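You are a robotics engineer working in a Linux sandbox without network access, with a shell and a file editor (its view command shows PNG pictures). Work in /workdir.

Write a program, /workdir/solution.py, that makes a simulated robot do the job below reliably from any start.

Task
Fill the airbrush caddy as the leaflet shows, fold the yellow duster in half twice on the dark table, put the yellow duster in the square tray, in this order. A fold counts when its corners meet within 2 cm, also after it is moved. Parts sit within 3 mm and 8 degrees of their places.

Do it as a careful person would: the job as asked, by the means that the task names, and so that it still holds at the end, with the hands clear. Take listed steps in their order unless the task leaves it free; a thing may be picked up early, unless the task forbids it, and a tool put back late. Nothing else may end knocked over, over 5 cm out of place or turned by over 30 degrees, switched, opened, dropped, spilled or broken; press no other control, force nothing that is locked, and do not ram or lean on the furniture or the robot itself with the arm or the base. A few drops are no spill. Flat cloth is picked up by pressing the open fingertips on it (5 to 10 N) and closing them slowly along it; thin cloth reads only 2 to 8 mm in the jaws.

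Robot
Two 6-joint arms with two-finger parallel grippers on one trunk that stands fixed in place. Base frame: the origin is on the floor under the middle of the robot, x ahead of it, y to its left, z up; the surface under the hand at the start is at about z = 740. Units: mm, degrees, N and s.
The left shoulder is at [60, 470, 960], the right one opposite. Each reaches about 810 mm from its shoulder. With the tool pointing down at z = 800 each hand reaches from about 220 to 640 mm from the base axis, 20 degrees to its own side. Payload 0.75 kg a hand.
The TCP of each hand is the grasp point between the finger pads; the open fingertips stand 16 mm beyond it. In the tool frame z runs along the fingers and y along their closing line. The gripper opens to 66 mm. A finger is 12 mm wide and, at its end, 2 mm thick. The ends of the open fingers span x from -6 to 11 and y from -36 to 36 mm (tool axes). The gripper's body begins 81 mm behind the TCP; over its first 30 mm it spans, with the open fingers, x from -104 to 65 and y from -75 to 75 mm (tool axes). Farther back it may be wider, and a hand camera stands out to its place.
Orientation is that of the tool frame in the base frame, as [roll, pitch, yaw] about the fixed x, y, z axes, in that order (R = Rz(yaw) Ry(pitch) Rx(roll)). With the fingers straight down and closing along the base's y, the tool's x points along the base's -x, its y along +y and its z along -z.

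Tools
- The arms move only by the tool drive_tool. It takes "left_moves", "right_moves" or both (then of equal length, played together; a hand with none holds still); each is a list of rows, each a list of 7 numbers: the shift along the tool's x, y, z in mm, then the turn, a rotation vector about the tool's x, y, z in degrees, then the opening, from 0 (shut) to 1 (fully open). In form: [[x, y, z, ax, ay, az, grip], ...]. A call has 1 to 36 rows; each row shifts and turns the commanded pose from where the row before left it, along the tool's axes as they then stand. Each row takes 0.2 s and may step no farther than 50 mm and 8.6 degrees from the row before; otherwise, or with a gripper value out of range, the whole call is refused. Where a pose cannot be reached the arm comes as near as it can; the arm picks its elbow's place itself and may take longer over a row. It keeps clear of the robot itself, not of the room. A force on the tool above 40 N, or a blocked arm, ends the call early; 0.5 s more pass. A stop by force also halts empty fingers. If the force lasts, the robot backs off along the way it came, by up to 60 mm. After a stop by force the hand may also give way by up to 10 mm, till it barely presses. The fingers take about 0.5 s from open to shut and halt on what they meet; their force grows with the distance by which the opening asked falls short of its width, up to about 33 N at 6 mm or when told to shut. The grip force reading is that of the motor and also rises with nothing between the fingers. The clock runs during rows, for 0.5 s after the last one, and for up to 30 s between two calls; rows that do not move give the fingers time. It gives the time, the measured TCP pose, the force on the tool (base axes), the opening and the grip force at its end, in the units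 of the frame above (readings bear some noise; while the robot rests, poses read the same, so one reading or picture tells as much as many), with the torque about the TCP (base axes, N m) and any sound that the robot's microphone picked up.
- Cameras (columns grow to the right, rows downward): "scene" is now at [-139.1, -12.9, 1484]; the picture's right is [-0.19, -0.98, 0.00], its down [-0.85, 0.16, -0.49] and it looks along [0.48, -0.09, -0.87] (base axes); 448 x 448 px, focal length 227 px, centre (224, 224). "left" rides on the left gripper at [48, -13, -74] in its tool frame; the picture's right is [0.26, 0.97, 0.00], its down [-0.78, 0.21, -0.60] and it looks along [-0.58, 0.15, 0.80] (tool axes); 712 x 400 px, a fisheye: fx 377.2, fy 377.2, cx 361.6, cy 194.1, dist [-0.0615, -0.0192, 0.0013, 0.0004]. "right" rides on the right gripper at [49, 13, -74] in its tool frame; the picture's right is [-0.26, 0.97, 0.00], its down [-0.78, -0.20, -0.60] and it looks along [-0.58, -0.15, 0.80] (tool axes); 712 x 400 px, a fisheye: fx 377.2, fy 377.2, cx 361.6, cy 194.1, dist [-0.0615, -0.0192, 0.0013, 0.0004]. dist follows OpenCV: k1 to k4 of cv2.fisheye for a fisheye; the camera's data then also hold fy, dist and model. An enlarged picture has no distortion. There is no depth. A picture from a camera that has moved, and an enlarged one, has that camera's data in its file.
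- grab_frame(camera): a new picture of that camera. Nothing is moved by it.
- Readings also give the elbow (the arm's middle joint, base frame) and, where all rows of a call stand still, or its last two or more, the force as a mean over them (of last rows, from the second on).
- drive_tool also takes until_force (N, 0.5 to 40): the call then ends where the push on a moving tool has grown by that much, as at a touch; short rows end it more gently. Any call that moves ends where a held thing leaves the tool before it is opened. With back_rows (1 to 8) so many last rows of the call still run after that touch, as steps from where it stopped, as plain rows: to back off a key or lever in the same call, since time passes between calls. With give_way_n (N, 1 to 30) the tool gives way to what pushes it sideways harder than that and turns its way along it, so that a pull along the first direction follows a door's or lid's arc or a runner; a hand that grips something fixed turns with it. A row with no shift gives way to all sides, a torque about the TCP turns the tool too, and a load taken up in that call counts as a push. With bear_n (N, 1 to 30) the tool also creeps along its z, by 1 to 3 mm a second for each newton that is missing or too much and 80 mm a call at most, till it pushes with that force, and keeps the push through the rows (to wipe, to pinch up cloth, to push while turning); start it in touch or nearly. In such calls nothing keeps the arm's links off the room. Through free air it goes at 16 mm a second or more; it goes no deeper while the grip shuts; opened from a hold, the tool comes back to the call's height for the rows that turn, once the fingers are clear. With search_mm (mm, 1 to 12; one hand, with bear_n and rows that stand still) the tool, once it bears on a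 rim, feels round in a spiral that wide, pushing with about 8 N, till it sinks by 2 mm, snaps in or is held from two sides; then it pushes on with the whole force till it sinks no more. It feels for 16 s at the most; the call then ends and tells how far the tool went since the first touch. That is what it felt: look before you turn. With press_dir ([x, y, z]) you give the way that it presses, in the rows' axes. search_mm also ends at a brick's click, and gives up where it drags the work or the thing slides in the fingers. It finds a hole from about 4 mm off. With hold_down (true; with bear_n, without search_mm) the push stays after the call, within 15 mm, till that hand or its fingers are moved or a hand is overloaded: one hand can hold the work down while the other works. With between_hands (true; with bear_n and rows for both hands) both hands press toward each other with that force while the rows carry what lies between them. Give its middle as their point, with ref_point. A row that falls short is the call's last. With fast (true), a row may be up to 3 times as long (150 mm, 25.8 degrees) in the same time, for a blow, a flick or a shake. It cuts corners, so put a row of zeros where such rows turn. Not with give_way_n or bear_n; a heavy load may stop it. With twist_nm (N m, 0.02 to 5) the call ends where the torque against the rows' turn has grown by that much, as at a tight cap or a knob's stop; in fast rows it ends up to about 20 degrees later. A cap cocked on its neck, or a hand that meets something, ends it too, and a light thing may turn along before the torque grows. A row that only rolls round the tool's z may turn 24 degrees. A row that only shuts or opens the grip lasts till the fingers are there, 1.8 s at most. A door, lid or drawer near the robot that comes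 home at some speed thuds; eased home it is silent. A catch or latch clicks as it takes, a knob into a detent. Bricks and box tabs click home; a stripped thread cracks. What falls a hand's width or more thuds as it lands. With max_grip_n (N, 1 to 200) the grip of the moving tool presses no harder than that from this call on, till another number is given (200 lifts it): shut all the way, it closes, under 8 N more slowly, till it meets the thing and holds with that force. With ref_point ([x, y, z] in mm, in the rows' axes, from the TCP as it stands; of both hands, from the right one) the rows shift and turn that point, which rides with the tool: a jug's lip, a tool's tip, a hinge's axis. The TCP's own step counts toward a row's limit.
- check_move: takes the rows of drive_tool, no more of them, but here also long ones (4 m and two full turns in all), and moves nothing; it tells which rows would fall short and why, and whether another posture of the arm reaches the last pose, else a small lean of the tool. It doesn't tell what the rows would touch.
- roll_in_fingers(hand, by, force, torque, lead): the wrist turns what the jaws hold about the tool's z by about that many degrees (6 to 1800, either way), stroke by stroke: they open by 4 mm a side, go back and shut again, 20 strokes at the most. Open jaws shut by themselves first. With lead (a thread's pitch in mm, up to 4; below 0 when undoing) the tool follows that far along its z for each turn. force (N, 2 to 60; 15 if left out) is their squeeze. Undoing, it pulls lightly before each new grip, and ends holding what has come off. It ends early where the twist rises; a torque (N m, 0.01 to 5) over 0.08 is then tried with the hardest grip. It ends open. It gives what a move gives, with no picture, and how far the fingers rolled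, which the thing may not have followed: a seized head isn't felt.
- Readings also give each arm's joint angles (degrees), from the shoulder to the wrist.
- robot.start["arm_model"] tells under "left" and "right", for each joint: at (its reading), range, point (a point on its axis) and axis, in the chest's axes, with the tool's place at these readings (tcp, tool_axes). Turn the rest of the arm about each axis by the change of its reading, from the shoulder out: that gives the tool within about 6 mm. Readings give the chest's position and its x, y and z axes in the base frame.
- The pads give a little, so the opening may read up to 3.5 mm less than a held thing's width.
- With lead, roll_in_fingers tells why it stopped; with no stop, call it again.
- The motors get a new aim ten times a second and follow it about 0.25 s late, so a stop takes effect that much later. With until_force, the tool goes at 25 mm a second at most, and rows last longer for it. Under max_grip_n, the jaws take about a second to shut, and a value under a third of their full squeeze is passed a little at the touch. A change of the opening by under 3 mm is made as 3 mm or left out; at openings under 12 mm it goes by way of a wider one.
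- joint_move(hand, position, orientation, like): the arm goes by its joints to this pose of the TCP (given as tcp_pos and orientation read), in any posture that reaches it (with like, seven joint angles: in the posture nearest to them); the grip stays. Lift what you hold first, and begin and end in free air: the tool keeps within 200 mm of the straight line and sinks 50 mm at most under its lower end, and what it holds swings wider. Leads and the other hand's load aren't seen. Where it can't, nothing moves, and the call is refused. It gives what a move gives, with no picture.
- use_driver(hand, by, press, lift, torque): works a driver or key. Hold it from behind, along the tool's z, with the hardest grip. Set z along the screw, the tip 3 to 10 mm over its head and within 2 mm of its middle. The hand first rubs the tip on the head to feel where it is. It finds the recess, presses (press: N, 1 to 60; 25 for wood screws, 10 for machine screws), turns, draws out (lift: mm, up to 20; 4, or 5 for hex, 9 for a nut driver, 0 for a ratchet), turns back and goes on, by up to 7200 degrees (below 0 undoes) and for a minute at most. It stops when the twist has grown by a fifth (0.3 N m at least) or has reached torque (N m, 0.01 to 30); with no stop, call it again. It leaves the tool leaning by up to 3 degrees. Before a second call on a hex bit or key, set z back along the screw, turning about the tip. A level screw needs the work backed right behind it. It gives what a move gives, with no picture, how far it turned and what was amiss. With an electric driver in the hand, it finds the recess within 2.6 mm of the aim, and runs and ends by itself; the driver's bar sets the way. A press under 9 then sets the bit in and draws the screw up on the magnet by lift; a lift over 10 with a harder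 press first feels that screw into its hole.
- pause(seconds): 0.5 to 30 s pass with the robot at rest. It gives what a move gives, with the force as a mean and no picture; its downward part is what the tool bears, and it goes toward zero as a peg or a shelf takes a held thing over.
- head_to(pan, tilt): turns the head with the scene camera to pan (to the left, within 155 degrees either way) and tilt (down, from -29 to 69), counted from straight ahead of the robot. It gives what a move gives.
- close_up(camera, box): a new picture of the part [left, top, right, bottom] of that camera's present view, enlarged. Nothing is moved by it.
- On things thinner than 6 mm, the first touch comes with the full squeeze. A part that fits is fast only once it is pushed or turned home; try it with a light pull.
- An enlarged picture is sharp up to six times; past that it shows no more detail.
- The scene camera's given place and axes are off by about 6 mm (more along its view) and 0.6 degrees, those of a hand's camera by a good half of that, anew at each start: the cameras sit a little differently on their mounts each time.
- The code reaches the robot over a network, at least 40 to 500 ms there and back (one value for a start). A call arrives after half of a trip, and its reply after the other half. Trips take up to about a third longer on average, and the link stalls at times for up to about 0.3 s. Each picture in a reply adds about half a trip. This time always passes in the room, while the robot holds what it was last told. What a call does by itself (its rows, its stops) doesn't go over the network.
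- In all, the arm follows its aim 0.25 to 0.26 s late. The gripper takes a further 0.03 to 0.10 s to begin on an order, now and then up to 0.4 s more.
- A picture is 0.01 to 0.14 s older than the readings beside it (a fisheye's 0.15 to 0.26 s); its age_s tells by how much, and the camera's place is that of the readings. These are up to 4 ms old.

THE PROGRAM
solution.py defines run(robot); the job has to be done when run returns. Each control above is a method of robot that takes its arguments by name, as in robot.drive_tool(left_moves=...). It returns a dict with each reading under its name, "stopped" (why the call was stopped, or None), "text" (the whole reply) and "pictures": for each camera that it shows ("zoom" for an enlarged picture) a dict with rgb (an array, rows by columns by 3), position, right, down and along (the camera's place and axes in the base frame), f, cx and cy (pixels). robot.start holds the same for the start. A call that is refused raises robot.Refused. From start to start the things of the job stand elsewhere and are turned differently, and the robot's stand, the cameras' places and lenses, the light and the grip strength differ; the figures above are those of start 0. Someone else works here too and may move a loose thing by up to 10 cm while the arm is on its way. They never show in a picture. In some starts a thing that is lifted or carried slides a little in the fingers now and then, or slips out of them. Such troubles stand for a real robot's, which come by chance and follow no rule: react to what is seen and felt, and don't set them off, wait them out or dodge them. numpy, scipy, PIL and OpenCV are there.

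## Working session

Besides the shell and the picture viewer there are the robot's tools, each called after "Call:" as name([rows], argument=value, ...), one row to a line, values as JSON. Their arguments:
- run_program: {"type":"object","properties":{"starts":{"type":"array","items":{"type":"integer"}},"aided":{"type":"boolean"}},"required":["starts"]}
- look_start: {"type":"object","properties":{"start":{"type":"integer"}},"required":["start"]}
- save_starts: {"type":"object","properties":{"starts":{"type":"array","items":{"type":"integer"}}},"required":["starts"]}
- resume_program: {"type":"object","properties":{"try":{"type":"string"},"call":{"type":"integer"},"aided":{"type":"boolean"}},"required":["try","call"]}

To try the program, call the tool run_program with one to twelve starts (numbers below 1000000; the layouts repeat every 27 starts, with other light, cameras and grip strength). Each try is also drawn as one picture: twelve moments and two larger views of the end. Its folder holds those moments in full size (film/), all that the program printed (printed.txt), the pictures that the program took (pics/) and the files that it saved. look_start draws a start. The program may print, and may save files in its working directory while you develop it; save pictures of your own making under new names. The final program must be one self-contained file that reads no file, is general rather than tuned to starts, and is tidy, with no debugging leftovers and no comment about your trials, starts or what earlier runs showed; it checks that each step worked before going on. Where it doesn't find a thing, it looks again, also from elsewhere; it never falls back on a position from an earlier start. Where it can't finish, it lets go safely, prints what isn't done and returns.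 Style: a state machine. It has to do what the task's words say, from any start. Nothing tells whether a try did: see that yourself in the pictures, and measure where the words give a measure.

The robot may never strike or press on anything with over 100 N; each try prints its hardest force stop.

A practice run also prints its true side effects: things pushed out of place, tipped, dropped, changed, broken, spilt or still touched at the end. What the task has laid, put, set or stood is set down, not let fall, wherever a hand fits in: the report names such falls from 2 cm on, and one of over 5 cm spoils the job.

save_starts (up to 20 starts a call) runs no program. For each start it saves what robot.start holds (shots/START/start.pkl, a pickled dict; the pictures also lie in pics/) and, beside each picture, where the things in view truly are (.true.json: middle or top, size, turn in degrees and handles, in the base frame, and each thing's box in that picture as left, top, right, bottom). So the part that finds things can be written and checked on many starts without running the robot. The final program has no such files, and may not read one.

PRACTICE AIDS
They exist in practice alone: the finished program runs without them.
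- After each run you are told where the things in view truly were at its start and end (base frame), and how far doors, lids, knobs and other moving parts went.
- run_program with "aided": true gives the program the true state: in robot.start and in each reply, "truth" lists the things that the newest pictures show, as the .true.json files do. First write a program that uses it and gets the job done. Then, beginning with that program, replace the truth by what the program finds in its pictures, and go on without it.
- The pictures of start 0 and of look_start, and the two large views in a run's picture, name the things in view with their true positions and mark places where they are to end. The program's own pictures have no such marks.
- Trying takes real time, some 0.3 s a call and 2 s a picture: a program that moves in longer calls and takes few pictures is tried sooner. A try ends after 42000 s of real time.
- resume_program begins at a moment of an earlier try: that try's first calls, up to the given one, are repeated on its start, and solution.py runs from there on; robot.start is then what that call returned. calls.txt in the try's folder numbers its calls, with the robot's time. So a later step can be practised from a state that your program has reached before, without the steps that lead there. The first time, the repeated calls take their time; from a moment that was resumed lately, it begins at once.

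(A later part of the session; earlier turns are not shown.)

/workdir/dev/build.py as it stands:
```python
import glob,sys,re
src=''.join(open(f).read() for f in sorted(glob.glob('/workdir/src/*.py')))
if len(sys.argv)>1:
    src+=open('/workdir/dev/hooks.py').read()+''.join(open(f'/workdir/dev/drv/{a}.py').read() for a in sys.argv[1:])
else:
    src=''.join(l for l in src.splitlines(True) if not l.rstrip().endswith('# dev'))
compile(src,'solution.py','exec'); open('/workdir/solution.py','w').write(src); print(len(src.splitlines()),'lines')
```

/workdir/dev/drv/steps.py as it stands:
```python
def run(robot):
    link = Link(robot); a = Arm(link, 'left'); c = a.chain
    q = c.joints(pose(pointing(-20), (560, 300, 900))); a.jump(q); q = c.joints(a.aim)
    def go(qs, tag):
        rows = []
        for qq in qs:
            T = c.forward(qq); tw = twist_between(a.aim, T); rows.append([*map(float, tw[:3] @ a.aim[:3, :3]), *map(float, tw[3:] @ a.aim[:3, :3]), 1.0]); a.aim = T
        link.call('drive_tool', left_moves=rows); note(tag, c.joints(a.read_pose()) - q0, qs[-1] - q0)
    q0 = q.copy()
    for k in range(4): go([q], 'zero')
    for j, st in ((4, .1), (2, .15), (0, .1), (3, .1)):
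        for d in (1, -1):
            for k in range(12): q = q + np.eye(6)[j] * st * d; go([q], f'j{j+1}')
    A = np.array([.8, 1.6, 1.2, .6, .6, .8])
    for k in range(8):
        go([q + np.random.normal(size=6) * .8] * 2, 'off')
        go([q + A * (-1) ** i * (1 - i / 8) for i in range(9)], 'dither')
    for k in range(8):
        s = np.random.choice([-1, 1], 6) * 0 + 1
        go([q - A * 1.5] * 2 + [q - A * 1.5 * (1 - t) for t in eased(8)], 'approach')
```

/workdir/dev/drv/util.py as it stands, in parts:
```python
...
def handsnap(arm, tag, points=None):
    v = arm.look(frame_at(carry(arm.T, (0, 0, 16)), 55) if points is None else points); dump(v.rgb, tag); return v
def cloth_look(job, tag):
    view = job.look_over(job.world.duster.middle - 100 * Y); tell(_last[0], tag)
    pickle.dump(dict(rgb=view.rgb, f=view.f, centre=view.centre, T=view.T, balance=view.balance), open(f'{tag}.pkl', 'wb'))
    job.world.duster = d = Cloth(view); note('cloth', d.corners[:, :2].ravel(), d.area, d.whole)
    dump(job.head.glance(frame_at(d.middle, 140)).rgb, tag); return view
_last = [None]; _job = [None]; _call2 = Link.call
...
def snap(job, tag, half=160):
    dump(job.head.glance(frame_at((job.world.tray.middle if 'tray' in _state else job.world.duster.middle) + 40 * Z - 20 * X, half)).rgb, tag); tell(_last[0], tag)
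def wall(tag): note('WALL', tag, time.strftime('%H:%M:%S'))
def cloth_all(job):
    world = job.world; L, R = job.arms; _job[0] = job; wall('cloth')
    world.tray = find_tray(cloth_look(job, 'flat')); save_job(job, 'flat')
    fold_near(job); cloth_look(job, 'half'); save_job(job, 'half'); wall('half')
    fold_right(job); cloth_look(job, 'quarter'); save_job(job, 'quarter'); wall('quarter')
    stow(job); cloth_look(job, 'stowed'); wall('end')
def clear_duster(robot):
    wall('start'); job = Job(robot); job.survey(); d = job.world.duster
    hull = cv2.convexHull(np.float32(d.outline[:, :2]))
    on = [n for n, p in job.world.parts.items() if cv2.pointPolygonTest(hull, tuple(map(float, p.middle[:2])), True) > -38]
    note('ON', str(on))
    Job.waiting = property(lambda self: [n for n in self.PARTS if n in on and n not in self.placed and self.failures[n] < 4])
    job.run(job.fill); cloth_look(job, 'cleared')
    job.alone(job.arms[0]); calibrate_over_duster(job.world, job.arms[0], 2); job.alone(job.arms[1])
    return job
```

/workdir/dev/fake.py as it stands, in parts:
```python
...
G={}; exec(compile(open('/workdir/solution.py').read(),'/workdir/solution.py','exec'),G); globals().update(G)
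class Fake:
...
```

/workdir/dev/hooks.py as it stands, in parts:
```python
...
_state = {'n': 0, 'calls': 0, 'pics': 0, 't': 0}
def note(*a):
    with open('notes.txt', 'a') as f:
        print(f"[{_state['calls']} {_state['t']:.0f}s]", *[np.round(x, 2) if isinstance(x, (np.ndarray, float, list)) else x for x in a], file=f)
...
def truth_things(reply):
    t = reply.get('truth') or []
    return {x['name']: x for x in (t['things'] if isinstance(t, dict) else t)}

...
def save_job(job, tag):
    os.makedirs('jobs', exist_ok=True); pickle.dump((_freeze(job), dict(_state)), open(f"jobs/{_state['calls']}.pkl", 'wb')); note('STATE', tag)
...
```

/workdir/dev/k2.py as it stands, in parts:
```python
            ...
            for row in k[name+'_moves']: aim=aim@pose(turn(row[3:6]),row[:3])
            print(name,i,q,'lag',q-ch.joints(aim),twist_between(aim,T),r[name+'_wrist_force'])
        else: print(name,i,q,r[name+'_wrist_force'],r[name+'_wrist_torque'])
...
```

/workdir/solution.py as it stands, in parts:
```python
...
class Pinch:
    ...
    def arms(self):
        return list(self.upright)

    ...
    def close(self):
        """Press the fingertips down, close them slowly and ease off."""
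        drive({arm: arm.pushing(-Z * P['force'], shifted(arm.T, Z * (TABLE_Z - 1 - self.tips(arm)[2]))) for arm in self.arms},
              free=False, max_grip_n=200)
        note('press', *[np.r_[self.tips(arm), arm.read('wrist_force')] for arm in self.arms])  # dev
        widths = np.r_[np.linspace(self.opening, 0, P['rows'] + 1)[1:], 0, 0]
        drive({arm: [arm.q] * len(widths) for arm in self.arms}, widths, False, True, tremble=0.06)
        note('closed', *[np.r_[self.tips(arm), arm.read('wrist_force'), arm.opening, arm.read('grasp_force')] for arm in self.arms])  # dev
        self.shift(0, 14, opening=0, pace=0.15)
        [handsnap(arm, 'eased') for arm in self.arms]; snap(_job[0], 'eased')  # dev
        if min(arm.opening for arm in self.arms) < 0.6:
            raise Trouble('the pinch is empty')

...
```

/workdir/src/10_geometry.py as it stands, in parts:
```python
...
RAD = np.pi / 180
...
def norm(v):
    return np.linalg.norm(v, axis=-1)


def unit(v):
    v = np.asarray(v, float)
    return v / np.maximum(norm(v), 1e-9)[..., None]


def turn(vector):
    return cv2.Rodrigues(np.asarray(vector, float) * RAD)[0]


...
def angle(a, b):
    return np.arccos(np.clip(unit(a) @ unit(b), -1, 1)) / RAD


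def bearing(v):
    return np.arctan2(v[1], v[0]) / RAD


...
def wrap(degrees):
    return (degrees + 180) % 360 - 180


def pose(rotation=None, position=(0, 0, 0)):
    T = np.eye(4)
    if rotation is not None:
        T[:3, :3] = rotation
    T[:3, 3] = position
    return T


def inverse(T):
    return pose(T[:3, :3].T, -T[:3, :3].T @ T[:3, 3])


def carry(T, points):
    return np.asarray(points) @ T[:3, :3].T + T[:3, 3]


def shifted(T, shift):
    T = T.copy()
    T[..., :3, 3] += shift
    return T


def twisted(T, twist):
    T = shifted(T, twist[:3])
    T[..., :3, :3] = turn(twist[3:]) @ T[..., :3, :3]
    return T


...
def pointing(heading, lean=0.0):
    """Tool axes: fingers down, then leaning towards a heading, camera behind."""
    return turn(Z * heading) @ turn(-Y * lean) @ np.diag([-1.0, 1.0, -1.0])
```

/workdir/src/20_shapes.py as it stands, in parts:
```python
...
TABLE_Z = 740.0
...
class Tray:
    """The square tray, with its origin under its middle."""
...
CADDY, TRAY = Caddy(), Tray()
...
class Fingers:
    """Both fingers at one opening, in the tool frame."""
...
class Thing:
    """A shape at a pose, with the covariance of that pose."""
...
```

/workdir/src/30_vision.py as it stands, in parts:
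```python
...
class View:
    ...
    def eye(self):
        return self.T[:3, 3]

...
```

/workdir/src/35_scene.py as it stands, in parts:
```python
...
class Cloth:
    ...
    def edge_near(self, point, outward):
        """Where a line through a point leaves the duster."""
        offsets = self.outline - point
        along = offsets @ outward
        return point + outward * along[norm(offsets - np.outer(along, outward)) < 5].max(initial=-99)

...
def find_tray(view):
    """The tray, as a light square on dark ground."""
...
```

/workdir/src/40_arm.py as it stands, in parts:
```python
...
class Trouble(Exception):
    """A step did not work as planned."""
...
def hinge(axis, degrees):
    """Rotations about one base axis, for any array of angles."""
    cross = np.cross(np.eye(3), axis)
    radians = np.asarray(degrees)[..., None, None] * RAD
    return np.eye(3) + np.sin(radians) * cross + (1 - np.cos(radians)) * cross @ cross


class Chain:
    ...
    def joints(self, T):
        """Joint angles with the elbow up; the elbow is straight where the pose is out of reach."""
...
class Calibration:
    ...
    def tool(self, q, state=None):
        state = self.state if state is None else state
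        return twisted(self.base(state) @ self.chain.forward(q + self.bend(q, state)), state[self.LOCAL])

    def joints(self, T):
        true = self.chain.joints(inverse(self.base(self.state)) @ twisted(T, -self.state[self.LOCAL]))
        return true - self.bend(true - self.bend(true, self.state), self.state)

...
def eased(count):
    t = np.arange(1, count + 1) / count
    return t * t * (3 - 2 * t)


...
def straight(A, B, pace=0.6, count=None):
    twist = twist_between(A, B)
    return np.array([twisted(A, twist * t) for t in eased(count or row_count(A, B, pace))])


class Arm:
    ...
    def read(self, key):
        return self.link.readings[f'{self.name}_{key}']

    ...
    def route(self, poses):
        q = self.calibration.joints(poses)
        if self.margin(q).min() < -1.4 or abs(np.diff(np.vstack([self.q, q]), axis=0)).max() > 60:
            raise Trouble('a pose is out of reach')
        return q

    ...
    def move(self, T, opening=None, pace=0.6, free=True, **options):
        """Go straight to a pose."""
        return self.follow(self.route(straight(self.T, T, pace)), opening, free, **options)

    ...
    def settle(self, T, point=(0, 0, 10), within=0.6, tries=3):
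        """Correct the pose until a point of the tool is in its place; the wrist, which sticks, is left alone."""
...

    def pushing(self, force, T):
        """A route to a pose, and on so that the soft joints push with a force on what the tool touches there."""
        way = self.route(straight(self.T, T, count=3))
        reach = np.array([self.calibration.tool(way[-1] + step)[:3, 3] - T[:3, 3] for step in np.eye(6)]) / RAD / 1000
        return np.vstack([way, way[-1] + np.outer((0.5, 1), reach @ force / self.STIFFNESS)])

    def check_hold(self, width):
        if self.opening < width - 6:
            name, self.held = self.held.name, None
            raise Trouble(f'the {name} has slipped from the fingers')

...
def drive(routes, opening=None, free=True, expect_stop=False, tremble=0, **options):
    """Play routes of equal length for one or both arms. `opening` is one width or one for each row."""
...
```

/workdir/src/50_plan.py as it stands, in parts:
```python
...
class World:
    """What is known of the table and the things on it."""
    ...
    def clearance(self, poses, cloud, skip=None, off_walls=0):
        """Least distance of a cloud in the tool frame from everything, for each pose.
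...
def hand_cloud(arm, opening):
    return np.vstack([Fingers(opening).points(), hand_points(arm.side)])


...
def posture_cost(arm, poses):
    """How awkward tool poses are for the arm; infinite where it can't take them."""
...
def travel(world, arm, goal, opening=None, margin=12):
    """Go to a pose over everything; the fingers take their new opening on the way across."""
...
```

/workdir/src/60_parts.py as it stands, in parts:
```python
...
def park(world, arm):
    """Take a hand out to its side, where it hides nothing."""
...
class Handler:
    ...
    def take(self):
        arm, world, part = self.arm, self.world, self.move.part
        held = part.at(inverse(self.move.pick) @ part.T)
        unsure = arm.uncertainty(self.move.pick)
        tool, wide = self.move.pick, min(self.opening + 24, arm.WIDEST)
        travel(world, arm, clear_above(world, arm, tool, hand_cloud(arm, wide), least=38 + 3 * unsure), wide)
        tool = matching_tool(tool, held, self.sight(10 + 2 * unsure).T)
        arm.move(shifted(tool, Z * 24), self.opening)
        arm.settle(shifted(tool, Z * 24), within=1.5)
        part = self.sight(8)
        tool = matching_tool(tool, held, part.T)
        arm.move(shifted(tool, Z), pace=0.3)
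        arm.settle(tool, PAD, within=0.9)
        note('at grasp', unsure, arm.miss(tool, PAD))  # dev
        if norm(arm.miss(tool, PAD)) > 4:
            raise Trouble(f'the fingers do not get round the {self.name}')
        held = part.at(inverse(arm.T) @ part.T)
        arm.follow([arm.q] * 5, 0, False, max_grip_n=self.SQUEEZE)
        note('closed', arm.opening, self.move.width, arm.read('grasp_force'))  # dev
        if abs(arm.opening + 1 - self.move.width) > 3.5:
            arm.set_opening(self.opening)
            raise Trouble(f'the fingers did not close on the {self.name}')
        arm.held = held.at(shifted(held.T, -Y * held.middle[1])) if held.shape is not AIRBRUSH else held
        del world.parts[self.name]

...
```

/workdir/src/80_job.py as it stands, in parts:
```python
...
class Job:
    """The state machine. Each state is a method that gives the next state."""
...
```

View /workdir/dev/a.png

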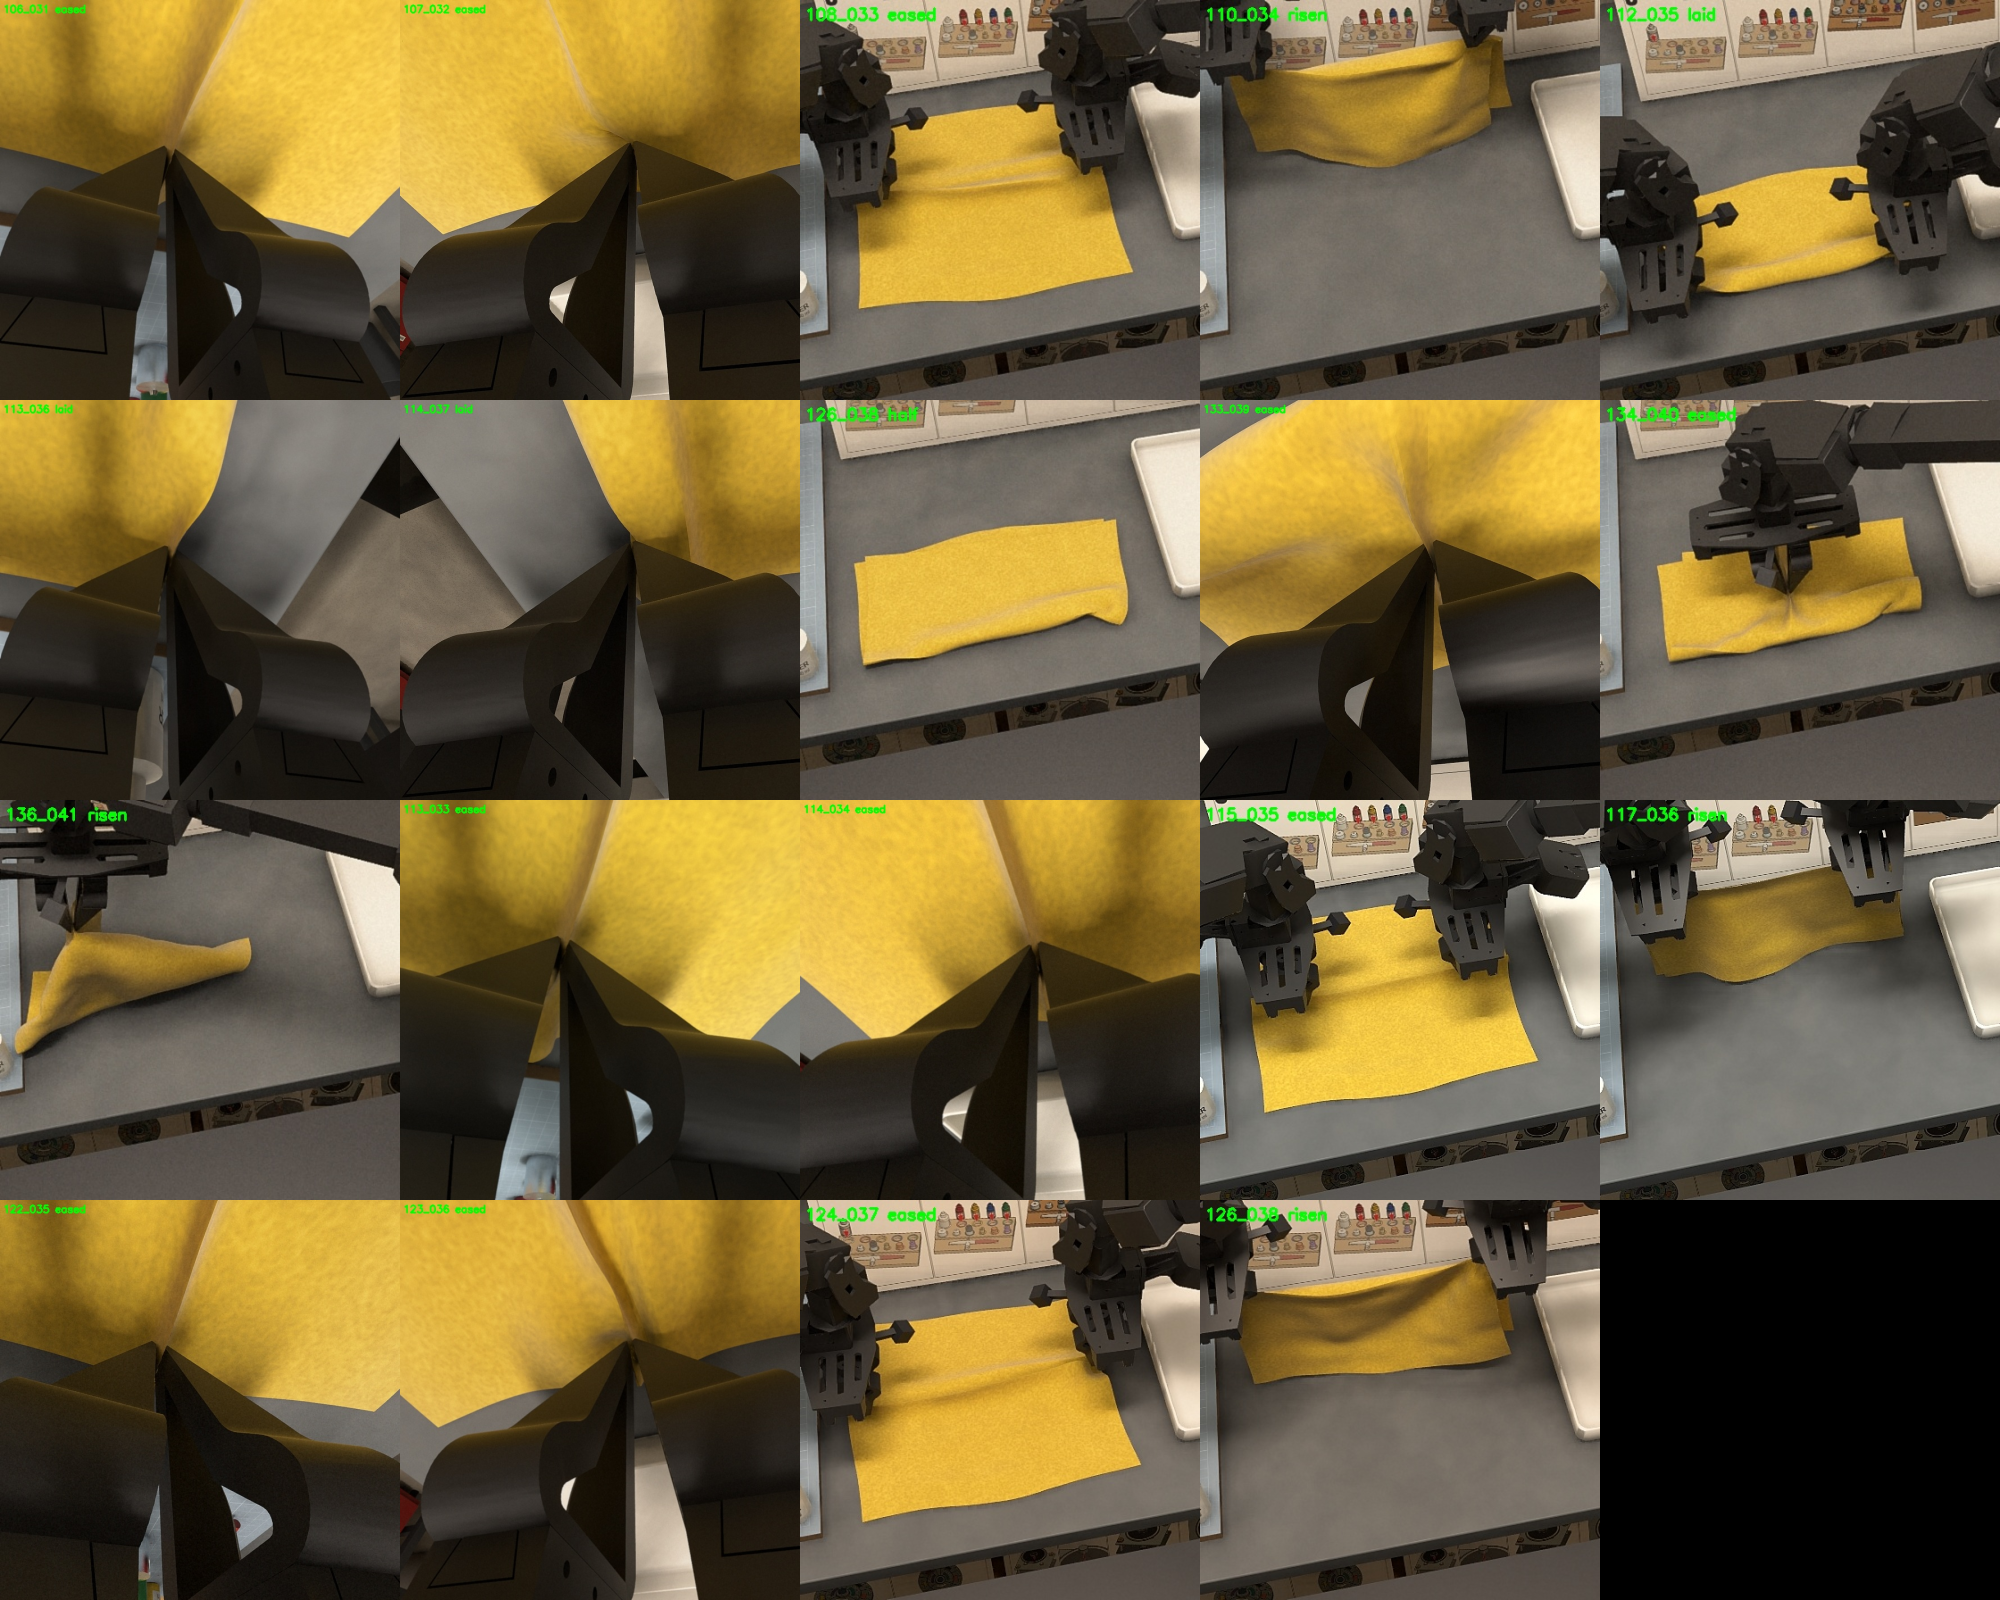

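```bash
cd /workdir; cat > src/70_cloth.py <<'E'


# ------------------------------------------------------ handling the duster

TIP = np.array([3.5, 0, Fingers.TIP])       # the middle of the fingertips
P = dict(force=2, rows=10, stroke=12)  # dev


def tips_at(rotation, point):
    """Tool poses that have the fingertips at a point, for a rotation or a stack of them."""
    T = np.tile(np.eye(4), rotation.shape[:-2] + (1, 1))
    T[..., :3, :3], T[..., :3, 3] = rotation, point - rotation @ TIP
    return T


def tips(arm):
    return carry(arm.T, TIP)


class Pinch:
    """One or two hands that hold the duster. Their fingers close along `ahead`; `sides` tells for each
    whether its camera is to the left (1) or to the right (-1) of that. Points are rows, one for each hand."""
    LEANS = np.arange(-44, 45, 4.0)

    def __init__(self, world, sides, ahead):
        self.world, self.arms, self.sides, self.ahead = world, list(sides), sides, ahead
        self.attitudes = None

    @property
    def across(self):
        return np.cross(Z, self.ahead)

    @property
    def points(self):
        return np.array([tips(arm) for arm in self.arms])

    def stance(self, points, tilt=0, free=True, opening=10):
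        """Tool poses with the fingertips at the points: in reach, clear of each other and near to the last ones.
        They may lean sideways, and if they are free also differ from the wished tilt, which puts the wrist ahead."""
        attitudes = np.array(list(itertools.product(self.LEANS, self.LEANS if free else [tilt])))
        ranked = []
        for index, (arm, point) in enumerate(zip(self.arms, points)):
            upright = turn(Z * bearing(self.ahead))
            poses = tips_at(upright @ hinge(Y, attitudes[:, 1]) @ hinge(X, attitudes[:, 0]) @ pointing(-90 * self.sides[arm]), point)
            cost = (((attitudes - (0, tilt)) / 20) ** 2).sum(1) + posture_cost(arm, poses)
            if self.attitudes is not None:
                cost += (((attitudes - self.attitudes[index]) / 20) ** 2).sum(1)
            order, cloud = np.argsort(cost)[:min(150, np.isfinite(cost).sum())], hand_cloud(arm, opening)
            if len(order):
                gap = self.world.clearance(shifted(poses[order], Z * 6), cloud, off_walls=5)
                cost[order] += np.maximum(8 - gap, 0) ** 2 / 8
                order = order[gap > 2.5]
            ranked.append([(cost[k], attitudes[k], poses[k], carry(poses[k], cloud)) for k in order])
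        for choice in sorted(itertools.product(*ranked), key=lambda choice: sum(option[0] for option in choice))[:3000]:
            _, attitudes, poses, clouds = zip(*choice)
            if len(clouds) == 1 or cKDTree(clouds[0]).query(clouds[1], distance_upper_bound=22)[0].min() > 22:
                self.attitudes = attitudes
                return np.array(poses)
        raise Trouble('the hands do not reach the duster')

    def approach(self, points, opening, tilt=0):
        """Bring the open fingers over points of the table; with a tilt, the finger ahead is the lower one."""
        self.opening = opening
        self.pressed = self.stance(points * (1, 1, 0) + Z * (TABLE_Z + 2), tilt, False, opening)
        for arm, T in zip(self.arms, self.pressed):
            T[2, 3] += 4.7 * abs(T[2, 0]) - 3
            over = shifted(T, Z * (9 + opening / 2 * abs(T[2, 1])))
            travel(self.world, arm, shifted(over, Z * 25), opening)
            arm.move(shifted(over, Z), pace=0.3)
            arm.settle(over, TIP, 1.0, 2)
            T[:3, :3] = arm.T[:3, :3]
            note('approach', arm.name, carry(T, TIP), tips(arm), np.array(self.attitudes), arm.q)  # dev

    def close(self, plough=0):
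        """Press the fingertips down and close them slowly. To plough, the finger ahead goes the whole way."""
        def pressing(arm, poses):
            return arm.route(poses) + arm.spring(-Z * P['force'], poses[-1])

        down = {arm: shifted(arm.T, Z * (carry(T, TIP)[2] - tips(arm)[2])) for arm, T in zip(self.arms, self.pressed)}
        drive({arm: np.vstack([arm.route(straight(arm.T, T, count=3)), pressing(arm, T[None])]) for arm, T in down.items()},
              free=False, max_grip_n=200)
        note('press', *[np.r_[tips(arm), arm.read('wrist_force')] for arm in self.arms])  # dev
        widths = np.r_[np.linspace(self.opening, 0, int(self.opening / 3.3) + 1)[1:], 0, 0]
        slide = np.outer((np.maximum(widths, 4) - self.opening) / 2 * plough, self.ahead)
        routes = {arm: pressing(arm, shifted(np.tile(T, (len(widths), 1, 1)), slide)) if plough else [arm.q] * len(widths)
                  for arm, T in down.items()}
        drive(routes, widths, False, True, tremble=0.06)
        note('closed', *[np.r_[tips(arm), arm.read('wrist_force'), arm.opening, arm.read('grasp_force')] for arm in self.arms])  # dev

    def lift(self, height, pace=0.15):
        self.through([shifted(np.array([arm.T for arm in self.arms]), Z * height)], pace, 0)
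        if min(arm.opening for arm in self.arms) < 0.6:
            raise Trouble('the pinch is empty')

    def through(self, stances, pace=0.4, opening=None):
        """Take the hands through stances, without a halt between them."""
        tip = pose(position=TIP)
        ways = np.array([[arm.T for arm in self.arms], *stances]).swapaxes(0, 1) @ tip
        twists = np.array([list(map(twist_between, way, way[1:])) for way in ways])
        marks = np.r_[0, np.cumsum(np.maximum(norm(twists[..., :3]) / 45, norm(twists[..., 3:]) / 8).max(0) + 0.01)]
        shares = np.interp(eased(int(2 + 1.5 * marks[-1] / pace)) * marks[-1], marks, np.arange(len(marks)))
        legs = np.minimum(shares.astype(int), len(stances) - 1)
        drive({arm: arm.route(np.array([twisted(way[leg], twist[leg] * (share - leg)) for leg, share in zip(legs, shares)]) @ inverse(tip))
               for arm, way, twist in zip(self.arms, ways, twists)}, opening, False)
        note('through', np.array(self.attitudes).ravel(), *[np.r_[tips(arm) - way[-1, :3, 3], arm.opening] for arm, way in zip(self.arms, ways)])  # dev

    def way_to(self, start, end, turned=0, tilt=0):
        """Stances from one set of points to another, whose line and the fingers turn by an angle on the way."""
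        count = int(max(norm(end - start).max() / 45, abs(turned) / 12)) + 1
        stances, spokes = [], start - start.mean(0)
        rest = end - start.mean(0) - spokes @ turn(Z * turned).T
        for share in np.arange(1, count + 1) / count:
            self.ahead = turn(Z * turned / count) @ self.ahead
            stances.append(self.stance(start.mean(0) + spokes @ turn(Z * turned * share).T + rest * share, tilt))
        return stances

    def go(self, *waypoints, turned=0, tilt=0, pace=0.4):
        """Take the fingertips through sets of points; on the last leg they turn by an angle."""
        stops = [self.points, *waypoints]
        self.through([stance for start, end in zip(stops, waypoints)
                      for stance in self.way_to(start, end, turned * (end is waypoints[-1]), tilt)], pace)

    def let_go(self, stroke):
        drive({arm: [arm.q] * 2 for arm in self.arms}, np.array([12, 22]), False)
        now = np.array([arm.T for arm in self.arms])
        self.through([shifted(now, self.ahead * stroke + Z * up) for up in (16, 60)], 0.3)
E
python - <<'E'
import re
p='/workdir/src/40_arm.py'; s=open(p).read()
a=s.index('    def pushing('); b=s.index('    def check_hold')
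s=s[:a]+'''    def spring(self, force, T):
        """How far the soft joints must be asked beyond a pose to push with a force on what the tool touches there."""
        q = self.calibration.joints(T)
        reach = np.array([self.calibration.tool(q + step)[:3, 3] - T[:3, 3] for step in np.eye(6)]) / RAD / 1000
        return reach @ force / self.STIFFNESS

'''+s[b:]
open(p,'w').write(s)
p='/workdir/dev/drv/util.py'; s=open(p).read()
a=s.index('def cloth_all'); b=s.index('def clear_duster')
s=s[:a]+s[b:]+'''
def quiet(f):
    import traceback
    try: f()
    except Exception as e: note('CRASH', traceback.format_exc()[-700:])
Job.finish = lambda self: None
'''
open(p,'w').write(s)
E
cat > dev/drv/c4.py <<'E'

def both(job, pinch, tag, hands=True):
    if hands: [handsnap(arm, tag) for arm in pinch.arms]
    snap(job, tag)
def fold_one(job):
    world, cloth, (left, right) = job.world, job.world.duster, job.arms
    near_right, far_right, far_left, near_left = cloth.corners
    span = (near_right + near_left - far_right - far_left) / 2
    pinch = Pinch(world, {left: 1, right: -1}, unit(span))
    middle = cloth.corners.mean(0)
    line = unit(near_right + far_right - near_left - far_left)
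    points = middle + np.outer((-1, 1), line) * (130 - P['inset'])
    hang = norm(span) / 2 - P['opening'] / 2
    pinch.approach(points, P['opening']); pinch.close(); pinch.lift(14); both(job, pinch, 'eased', False)
    centre = np.array([middle[0] - 12, min(middle[1] + 60, 0), TABLE_Z])
    ahead = turn(Z * 90) @ pinch.ahead
    ends = centre + (points - middle) @ turn(Z * 90).T + ahead * (hang - 62)
    high = np.array([*points[:, :2].T, np.full(2, TABLE_Z + hang + 18)]).T
    pinch.go(high, ends - ahead * (hang + 35) + Z * (hang + 16), turned=90); both(job, pinch, 'turned', False)
    pinch.go(ends - ahead * (hang - 20) + Z * (hang - 15), ends + Z * 5, pace=.35); both(job, pinch, 'laid', False)
    pinch.let_go(P['stroke'])
def end_grip(job):
    world, cloth, (left, right) = job.world, job.world.duster, job.arms
    near_right, far_right, far_left, near_left = cloth.corners
    out = unit(near_right + near_left - far_right - far_left)
    pinch = Pinch(world, {left: 1, right: -1}, out)
    edges = np.array([cloth.edge_near(near_left + pinch.across * P['inset2'], out), cloth.edge_near(near_right - pinch.across * P['inset2'], out)])
    pinch.approach(edges + out * (P['gap'] - P['opening2'] / 2), P['opening2'], P['tilt']); both(job, pinch, 'before')
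    pinch.close(P['plough']); pinch.lift(14); both(job, pinch, 'eased')
    return pinch, edges - (near_left, near_right), norm(near_right + near_left - far_right - far_left) / 2
def true_end(job, which):
    c = np.array(truth_things(_last[0])['yellow duster']['own_corners'], float) + job.offset
    low = c[np.argsort(c[:, 2])[:2]]; return low.mean(0)
def corner_over(job):
    pinch, off, length = end_grip(job); cloth = job.world.duster; back = -pinch.ahead
    start = pinch.points * (1, 1, 0) + Z * TABLE_Z
    ends = start + back * (length - 140)
    pinch.go(start + Z * 125, ends - back * 60 + Z * 65); both(job, pinch, 'over', False)
    seen = true_end(job, 0); note('seen', seen, ends[0] - off[0]); ends = ends + (seen - (ends[0] - off[0])) * (1, 1, 0) - back * P['short']
    pinch.go(ends + Z * 8, pace=.2); both(job, pinch, 'laid')
    pinch.let_go(-20)
def lay_fold(job):
    pinch, off, length = end_grip(job); cloth = job.world.duster; back = -pinch.ahead
    start = pinch.points * (1, 1, 0) + Z * TABLE_Z; hang = length - P['opening2'] + P['gap']; half = length / 2
    pinch.go(start + Z * (hang + 15)); both(job, pinch, 'hanging', False)
    pinch.go(start + back * 50 + Z * (hang - 15), start + back * (half + 35) + Z * (hang - half), pace=.35); both(job, pinch, 'half down', False)
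    seen = true_end(job, 0); ends = start + (seen - (start[0] - off[0])) * (1, 1, 0) + back * (P['opening2'] - P['gap'] - 2); note('seen', seen, start[0] - off[0])
    pinch.go(ends + Z * 8, pace=.3); both(job, pinch, 'laid')
    pinch.let_go(0)
def drape_two(job):
    world, cloth, (left, right) = job.world, job.world.duster, job.arms
    near_right, far_right, far_left, near_left = cloth.corners
    span = (near_right + near_left - far_right - far_left) / 2
    pinch = Pinch(world, {left: 1, right: -1}, unit(span)); middle = cloth.corners.mean(0)
    points = np.array([cloth.edge_near(middle, -pinch.across) + pinch.across * P['inset2'], cloth.edge_near(middle, pinch.across) - pinch.across * P['inset_c']])
    pinch.approach(points, P['opening2']); hang = norm(span) / 2 - P['opening2'] / 2
    if P['seed']:
        parts = []
        for k, arm in enumerate(job.arms):
            p = Pinch(world, {arm: pinch.sides[arm]}, pinch.ahead); p.opening, p.pressed, p.attitudes = pinch.opening, pinch.pressed[k:k + 1], pinch.attitudes[k:k + 1]; parts.append(p)
        left.move(shifted(left.T, Z * 25), pace=.3)
        parts[1].close(); parts[1].lift(P['seed']); both(job, pinch, 'seeded')
        parts[0].close(); parts[0].lift(14)
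    else:
        pinch.close(); pinch.lift(14)
    both(job, pinch, 'eased')
    points = points * (1, 1, 0) + Z * TABLE_Z; ends = points + pinch.ahead * (hang - 15)
    pinch.go(points + Z * hang * .7, ends - pinch.ahead * (hang + 35) + Z * (hang + 16)); both(job, pinch, 'risen', False)
    pinch.go(ends - pinch.ahead * (hang - 20) + Z * (hang - 15), ends + Z * 6, pace=.35); both(job, pinch, 'laid', False)
    pinch.let_go(P['stroke'])
def stow(job, far):
    world, cloth, arm, tray = job.world, job.world.duster, job.arms[1], job.world.tray
    apex = cloth.corners[far]; out = unit(apex - cloth.corners[far + 2])
    pinch = Pinch(world, {arm: 1 if far else -1}, out)
    pinch.approach((apex + out * (3 - P['opening3'] / 2))[None], P['opening3'], P['tilt3']); both(job, pinch, 'before')
    pinch.close(P['plough3']); pinch.lift(14); both(job, pinch, 'eased')
    diagonal = max((tray.T[:3, :3] @ unit((x, y, 0)) for x in (1, -1) for y in (1, -1)), key=lambda d: d @ out)
    end = carry(tray.T, Z * Tray.FLOOR) + diagonal * (92 - P['opening3'] + 8); turned = wrap(bearing(diagonal) - bearing(out))
    pinch.go(pinch.points + Z * (P['carry'] - 14), (end - diagonal * 110 + Z * P['carry'])[None], turned=turned); _state['tray'] = 1; both(job, pinch, 'over tray', False)
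    pinch.go((end - diagonal * min(P['carry'], 100) + Z * min(P['carry'], 100))[None], (end + Z * 8)[None], pace=.3); both(job, pinch, 'laid', False)
    pinch.let_go(0)
BASE = dict(opening=40, inset=50, force=2, inset2=22, gap=4, opening2=34, tilt=6, plough=1, short=20, seed=0, inset_c=12, opening3=36, tilt3=10, plough3=1, carry=50)
VARIANTS = [dict(two='corner_over'), dict(two='corner_over', plough=0, gap=-2, tilt=0, opening=46, carry=150, plough3=0), dict(two='corner_over', opening2=26, tilt=10, force=1.3, opening3=46),
            dict(two='lay_fold', opening=46), dict(two='lay_fold', plough=0, gap=2, opening2=40, force=1.3, opening3=46, plough3=0), dict(two='lay_fold', opening2=44, tilt=8, inset2=30, opening=54, carry=150),
            dict(two='drape_two', opening2=56, force=1.3, opening=54), dict(two='drape_two', opening2=50, seed=30, inset2=28, inset=40, carry=150), dict(two='drape_two', opening2=60, seed=50, inset2=35, opening=46, inset=40, opening3=46)]
def sequence(job):
    world = job.world; _job[0] = job; wall('cloth')
    world.tray = find_tray(cloth_look(job, 'flat')); save_job(job, 'flat')
    job.offset = (world.duster.corners.mean(0) - np.mean(truth_things(_last[0])['yellow duster']['own_corners'], 0)) * (1, 1, 0)
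    fold_one(job); cloth_look(job, 'half'); save_job(job, 'half'); wall('half')
    globals()[P['two']](job); cloth_look(job, 'quarter'); save_job(job, 'quarter'); wall('quarter')
    stow(job, int(P['two'] == 'lay_fold')); cloth_look(job, 'stowed'); wall('end')
def run(robot):
    k = int(os.getcwd().split('start')[-1]) // 27
    P.update(BASE); P.update(VARIANTS[k - 1]); note('P', str(VARIANTS[k - 1]))
    quiet(lambda: sequence(clear_duster(robot)))
E
python dev/build.py util c4; cd dev; cat > dry_cloth.py <<'E'
from fake import *
def fake_cloth(c,sx,sy):
    d=object.__new__(Cloth); k=np.array([(-1,-1,0),(1,-1,0),(1,1,0),(-1,1,0)])*(sx/2,sy/2,0)@turn(Z*-1.3).T+(*c,741); d.corners=k; d.middle=k.mean(0); d.area=sx*sy; d.whole=True
    d.outline=np.vstack([np.linspace(k[i],k[(i+1)%4],200) for i in range(4)]); d.heading=-1.3; return d
G['snap']=G['handsnap']=G['dump']=lambda *a,**k:None
log=[]
th=Pinch.through
def thr(s,ways,*a,**k):
    th(s,ways,*a,**k); log.append(' '.join(f"{a.name[0]}{tips(a).round().astype(int)}{t.astype(int)}" for a,t in zip(s.arms,s.attitudes)))
Pinch.through=thr
for c,v in [((422,-24),v) for v in VARIANTS[::3]]+[((422,-24),v) for v in VARIANTS[7:]]+[(c,VARIANTS[3]) for c in [(422,-174),(472,-174),(472,-124),(522,26),(422,27)]]:
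    P.update(BASE); P.update(v); t0=time.time()
    f=Fake('005_start6'); f.width=2; job=Job(f); G['_job'][0]=job
    job.world=w=World(pose(None,(c[0]+130,c[1]+314,750))); w.tray=Thing('tray',TRAY,pose(None,(c[0],c[1]-271,740)))
    for a in job.arms: park(None,a)
    log.clear(); ys=min(c[1]+60,0)
    G['true_end']=lambda job,w:np.array([c[0]+(0 if P['two']=='corner_over' else -110),ys+65,741])
    try:
        w.duster=fake_cloth(c,263,260); fold_one(job); [park(w,a) for a in job.arms]; log.append('\n   ')
        w.duster=fake_cloth((c[0]-12,ys),260,128); G[P['two']](job); [park(w,a) for a in job.arms]; log.append('\n   ')
        w.duster=fake_cloth((c[0]-50,ys),130,128); stow(job,int(P['two']=='lay_fold')); [park(w,a) for a in job.arms]
    except Trouble as t: log.append('TROUBLE '+str(t))
    print(c,P['two'],round(f.t),round(time.time()-t0),' | '.join(log))
E
python dry_cloth.py
```

```text
2426 lines
(422, -24) corner_over 29 1 l[420  60 743][0 0] r[ 417 -108  745][0 0] | TROUBLE a pose is out of reach
(422, -24) lay_fold 29 1 l[420  60 743][0 0] r[ 417 -108  745][0 0] | TROUBLE a pose is out of reach
(422, -24) drape_two 30 1 l[422  58 747][0 0] r[ 418 -106  747][0 0] | TROUBLE a pose is out of reach
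(422, -24) drape_two 29 1 l[420  70 744][0 0] r[ 416 -117  745][0 0] | TROUBLE a pose is out of reach
(422, -24) drape_two 29 1 l[420  70 744][0 0] r[ 416 -117  745][0 0] | TROUBLE a pose is out of reach
(422, -174) lay_fold 28 1 l[420 -89 741][32  0] r[ 416 -256  748][-4  0] | TROUBLE a pose is out of reach
(472, -174) lay_fold 4 0 TROUBLE the hands do not reach the duster
(472, -124) lay_fold 28 1 l[469 -40 742][32  0] r[ 466 -206  746][0 0] | TROUBLE a pose is out of reach
(522, 26) lay_fold 28 1 l[519 109 742][4 0] r[516 -58 742][-16   0] | TROUBLE a pose is out of reach
(422, 27) lay_fold 29 1 l[420 111 745][0 0] r[417 -57 743][0 0] | TROUBLE a pose is out of reach
```

```bash
cd /workdir; python - <<'E'
p='/workdir/dev/drv/c4.py'; s=open(p).read()
s=s.replace("pinch = Pinch(world, {left: 1, right: -1}, unit(span))\n    middle","pinch = Pinch(world, {left: -1, right: -1}, unit(span))\n    middle",1)
open(p,'w').write(s)
E
python dev/build.py util c4; cd dev; python dry_cloth.py
```

```text
2426 lines
(422, -24) corner_over 146 3 l[420  60 744][8 0] r[ 417 -108  745][0 0] | l[332  99 867][16  0] r[492  95 867][16 32] | l[329 -48 745][ 20 -12] r[489 -51 745][20 16] | l[329 -60 805][ 20 -12] r[489 -63 805][20 16] | 
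    | l[306  49 747][20  6] r[304 -44 747][-16   6] | l[366  48 805][16  0] r[364 -46 805][-16   0] | l[402  43 748][16  0] r[400 -50 748][-16   0] | l[422  43 808][16  0] r[420 -50 808][-16   0] | 
    | r[325 -46 745][-4 10] | r[ 455 -263  794][-4  4] | r[ 377 -340  752][-4  4] | r[ 377 -340  812][-4  4]
(422, -24) lay_fold 138 4 l[420  60 744][8 0] r[ 417 -108  745][0 0] | l[332  99 864][16  0] r[492  95 864][16 32] | l[329 -45 745][ 20 -12] r[489 -48 745][20 16] | l[329 -57 805][ 20 -12] r[489 -60 805][20 16] | 
    | l[306  49 747][20  6] r[304 -44 747][-16   6] | l[306  49 985][16  0] r[304 -44 985][-16   0] | l[471  45 840][16  0] r[469 -48 840][-16   0] | l[339  42 748][16  0] r[338 -51 748][-16   0] | l[340  42 808][16  0] r[338 -51 808][-16   0] | 
    | r[410 -48 745][24 10] | TROUBLE a pose is out of reach
(422, -24) drape_two 147 3 l[421  59 747][8 0] r[ 418 -106  747][0 0] | l[332  99 860][16  0] r[492  95 860][16 32] | l[329 -41 745][ 20 -12] r[489 -44 745][20 16] | l[329 -53 805][ 20 -12] r[489 -56 805][20 16] | 
    | l[408  45 748][16  0] r[406 -55 748][-16   0] | l[461  41 858][16  0] r[459 -53 858][-16   0] | l[324  44 746][16  0] r[322 -50 746][-16   0] | l[312  44 806][16  0] r[310 -50 806][-16   0] | 
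    | r[326 -44 748][-4 10] | r[ 455 -263  794][-4  4] | r[ 377 -340  752][-4  4] | r[ 377 -340  812][-4  4]
(422, -24) drape_two 161 3 l[420  70 744][4 0] r[ 416 -117  745][0 0] | l[322  99 868][12 -4] r[502  95 867][24 28] | l[319 -48 745][ 12 -12] r[499 -51 745][24 20] | l[319 -60 805][ 12 -12] r[499 -63 805][24 20] | 
    | r[404 -56 762][-24   0] | l[407  40 744][8 0] | l[461  35 861][12 -4] r[456 -55 857][-20   4] | l[321  38 746][12 -4] r[319 -50 746][-20   4] | l[309  38 806][12 -4] r[305 -53 803][-20   4] | 
    | r[325 -46 746][-4 10] | r[ 454 -263  894][-4  0] | r[ 378 -340  753][-4  0] | r[ 378 -340  812][-4  0]
(422, -24) drape_two 159 3 l[420  70 744][4 0] r[ 416 -117  745][0 0] | l[322  99 865][12 -4] r[502  95 864][24 28] | l[319 -45 745][ 12 -12] r[499 -48 745][24 20] | l[319 -57 805][ 12 -12] r[499 -60 805][24 20] | 
    | r[405 -56 781][-20   0] | l[407  33 744][16  0] | l[461  28 856][16  0] r[459 -53 856][-20   0] | l[326  31 746][16  0] r[324 -50 746][-20   0] | l[314  31 806][16  0] r[312 -50 806][-20   0] | 
    | r[332 -39 745][-4 10] | r[ 462 -255  794][-4  4] | r[ 384 -333  752][-4  4] | r[ 384 -333  812][-4  4]
(422, -174) lay_fold 160 3 l[420 -89 741][36  0] r[ 416 -256  748][-4  0] | l[333 -15 865][8 0] r[492 -19 864][ 4 12] | l[ 329 -159  745][ 20 -24] r[ 489 -162  745][20  8] | l[ 328 -171  805][ 20 -24] r[ 489 -174  805][20  8] | 
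    | l[306 -64 744][24  6] r[ 304 -157  749][-12   6] | l[306 -64 985][16  0] r[ 304 -157  985][-16   0] | l[471 -68 840][16 16] r[ 469 -161  840][-8 -4] | l[340 -72 748][ 8 12] r[ 338 -165  748][ -8 -12] | l[340 -72 808][ 8 12] r[ 338 -164  808][ -8 -12] | 
    | r[ 410 -160  747][ 8 10] | r[ 390 -412  794][4 4] | r[ 467 -490  752][4 4] | r[ 467 -490  812][4 4]
(472, -174) lay_fold 4 0 TROUBLE the hands do not reach the duster
(472, -124) lay_fold 159 4 l[469 -39 742][32  0] r[ 466 -206  746][0 0] | l[383  34 865][16 -4] r[542  31 864][16 28] | l[ 379 -108  745][ 20 -16] r[ 539 -112  745][20 12] | l[ 379 -120  805][ 20 -16] r[ 539 -124  805][20 12] | 
    | l[356 -15 744][20  6] r[ 354 -108  747][-16   6] | l[356 -15 985][16  0] r[ 354 -107  985][-16   0] | l[521 -18 840][20 12] r[ 519 -111  840][-12   0] | l[390 -22 748][12 12] r[ 388 -114  748][-12  -8] | l[390 -22 808][12 12] r[ 388 -114  808][-12  -8] | 
    | r[ 459 -111  745][12 10] | r[ 439 -362  794][4 4] | r[ 517 -440  752][4 4] | r[ 517 -440  812][4 4]
(522, 26) lay_fold 157 3 l[519 109 742][4 0] r[516 -58 742][-16   0] | l[432  99 865][  8 -16] r[592  95 864][40 44] | l[429 -45 745][20 -8] r[589 -48 745][20 20] | l[429 -57 805][20 -8] r[589 -60 805][20 20] | 
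    | l[405  49 745][16  6] r[403 -44 745][-20   6] | l[405  49 985][16  0] r[403 -44 985][-16   0] | l[570  45 840][16 12] r[568 -48 840][-16  12] | l[440  42 748][16  0] r[438 -50 748][-16   0] | l[440  42 808][16  0] r[438 -50 808][-16   0] | 
    | r[509 -47 743][24 10] | r[ 489 -212  794][4 8] | r[ 567 -290  752][4 4] | r[ 567 -290  812][4 4]
(422, 27) lay_fold 138 3 l[420 111 745][8 0] r[417 -57 743][0 0] | l[332  99 864][16  0] r[492  95 864][16 32] | l[329 -45 745][ 20 -12] r[489 -48 745][20 16] | l[329 -57 805][ 20 -12] r[489 -60 805][20 16] | 
    | l[306  49 747][20  6] r[304 -44 747][-16   6] | l[306  49 985][16  0] r[304 -44 985][-16   0] | l[471  45 840][16  0] r[469 -48 840][-16   0] | l[339  42 748][16  0] r[338 -51 748][-16   0] | l[340  42 808][16  0] r[338 -51 808][-16   0] | 
    | r[410 -48 745][24 10] | TROUBLE a pose is out of reach
```

```bash
cd /workdir; sed -i 's/{arm: 1 if far else -1}/{arm: -1}/' dev/drv/c4.py; python dev/build.py util c4; cd dev; python dry_cloth.py | grep -c TROUBLE
```

```text
2426 lines
1
```

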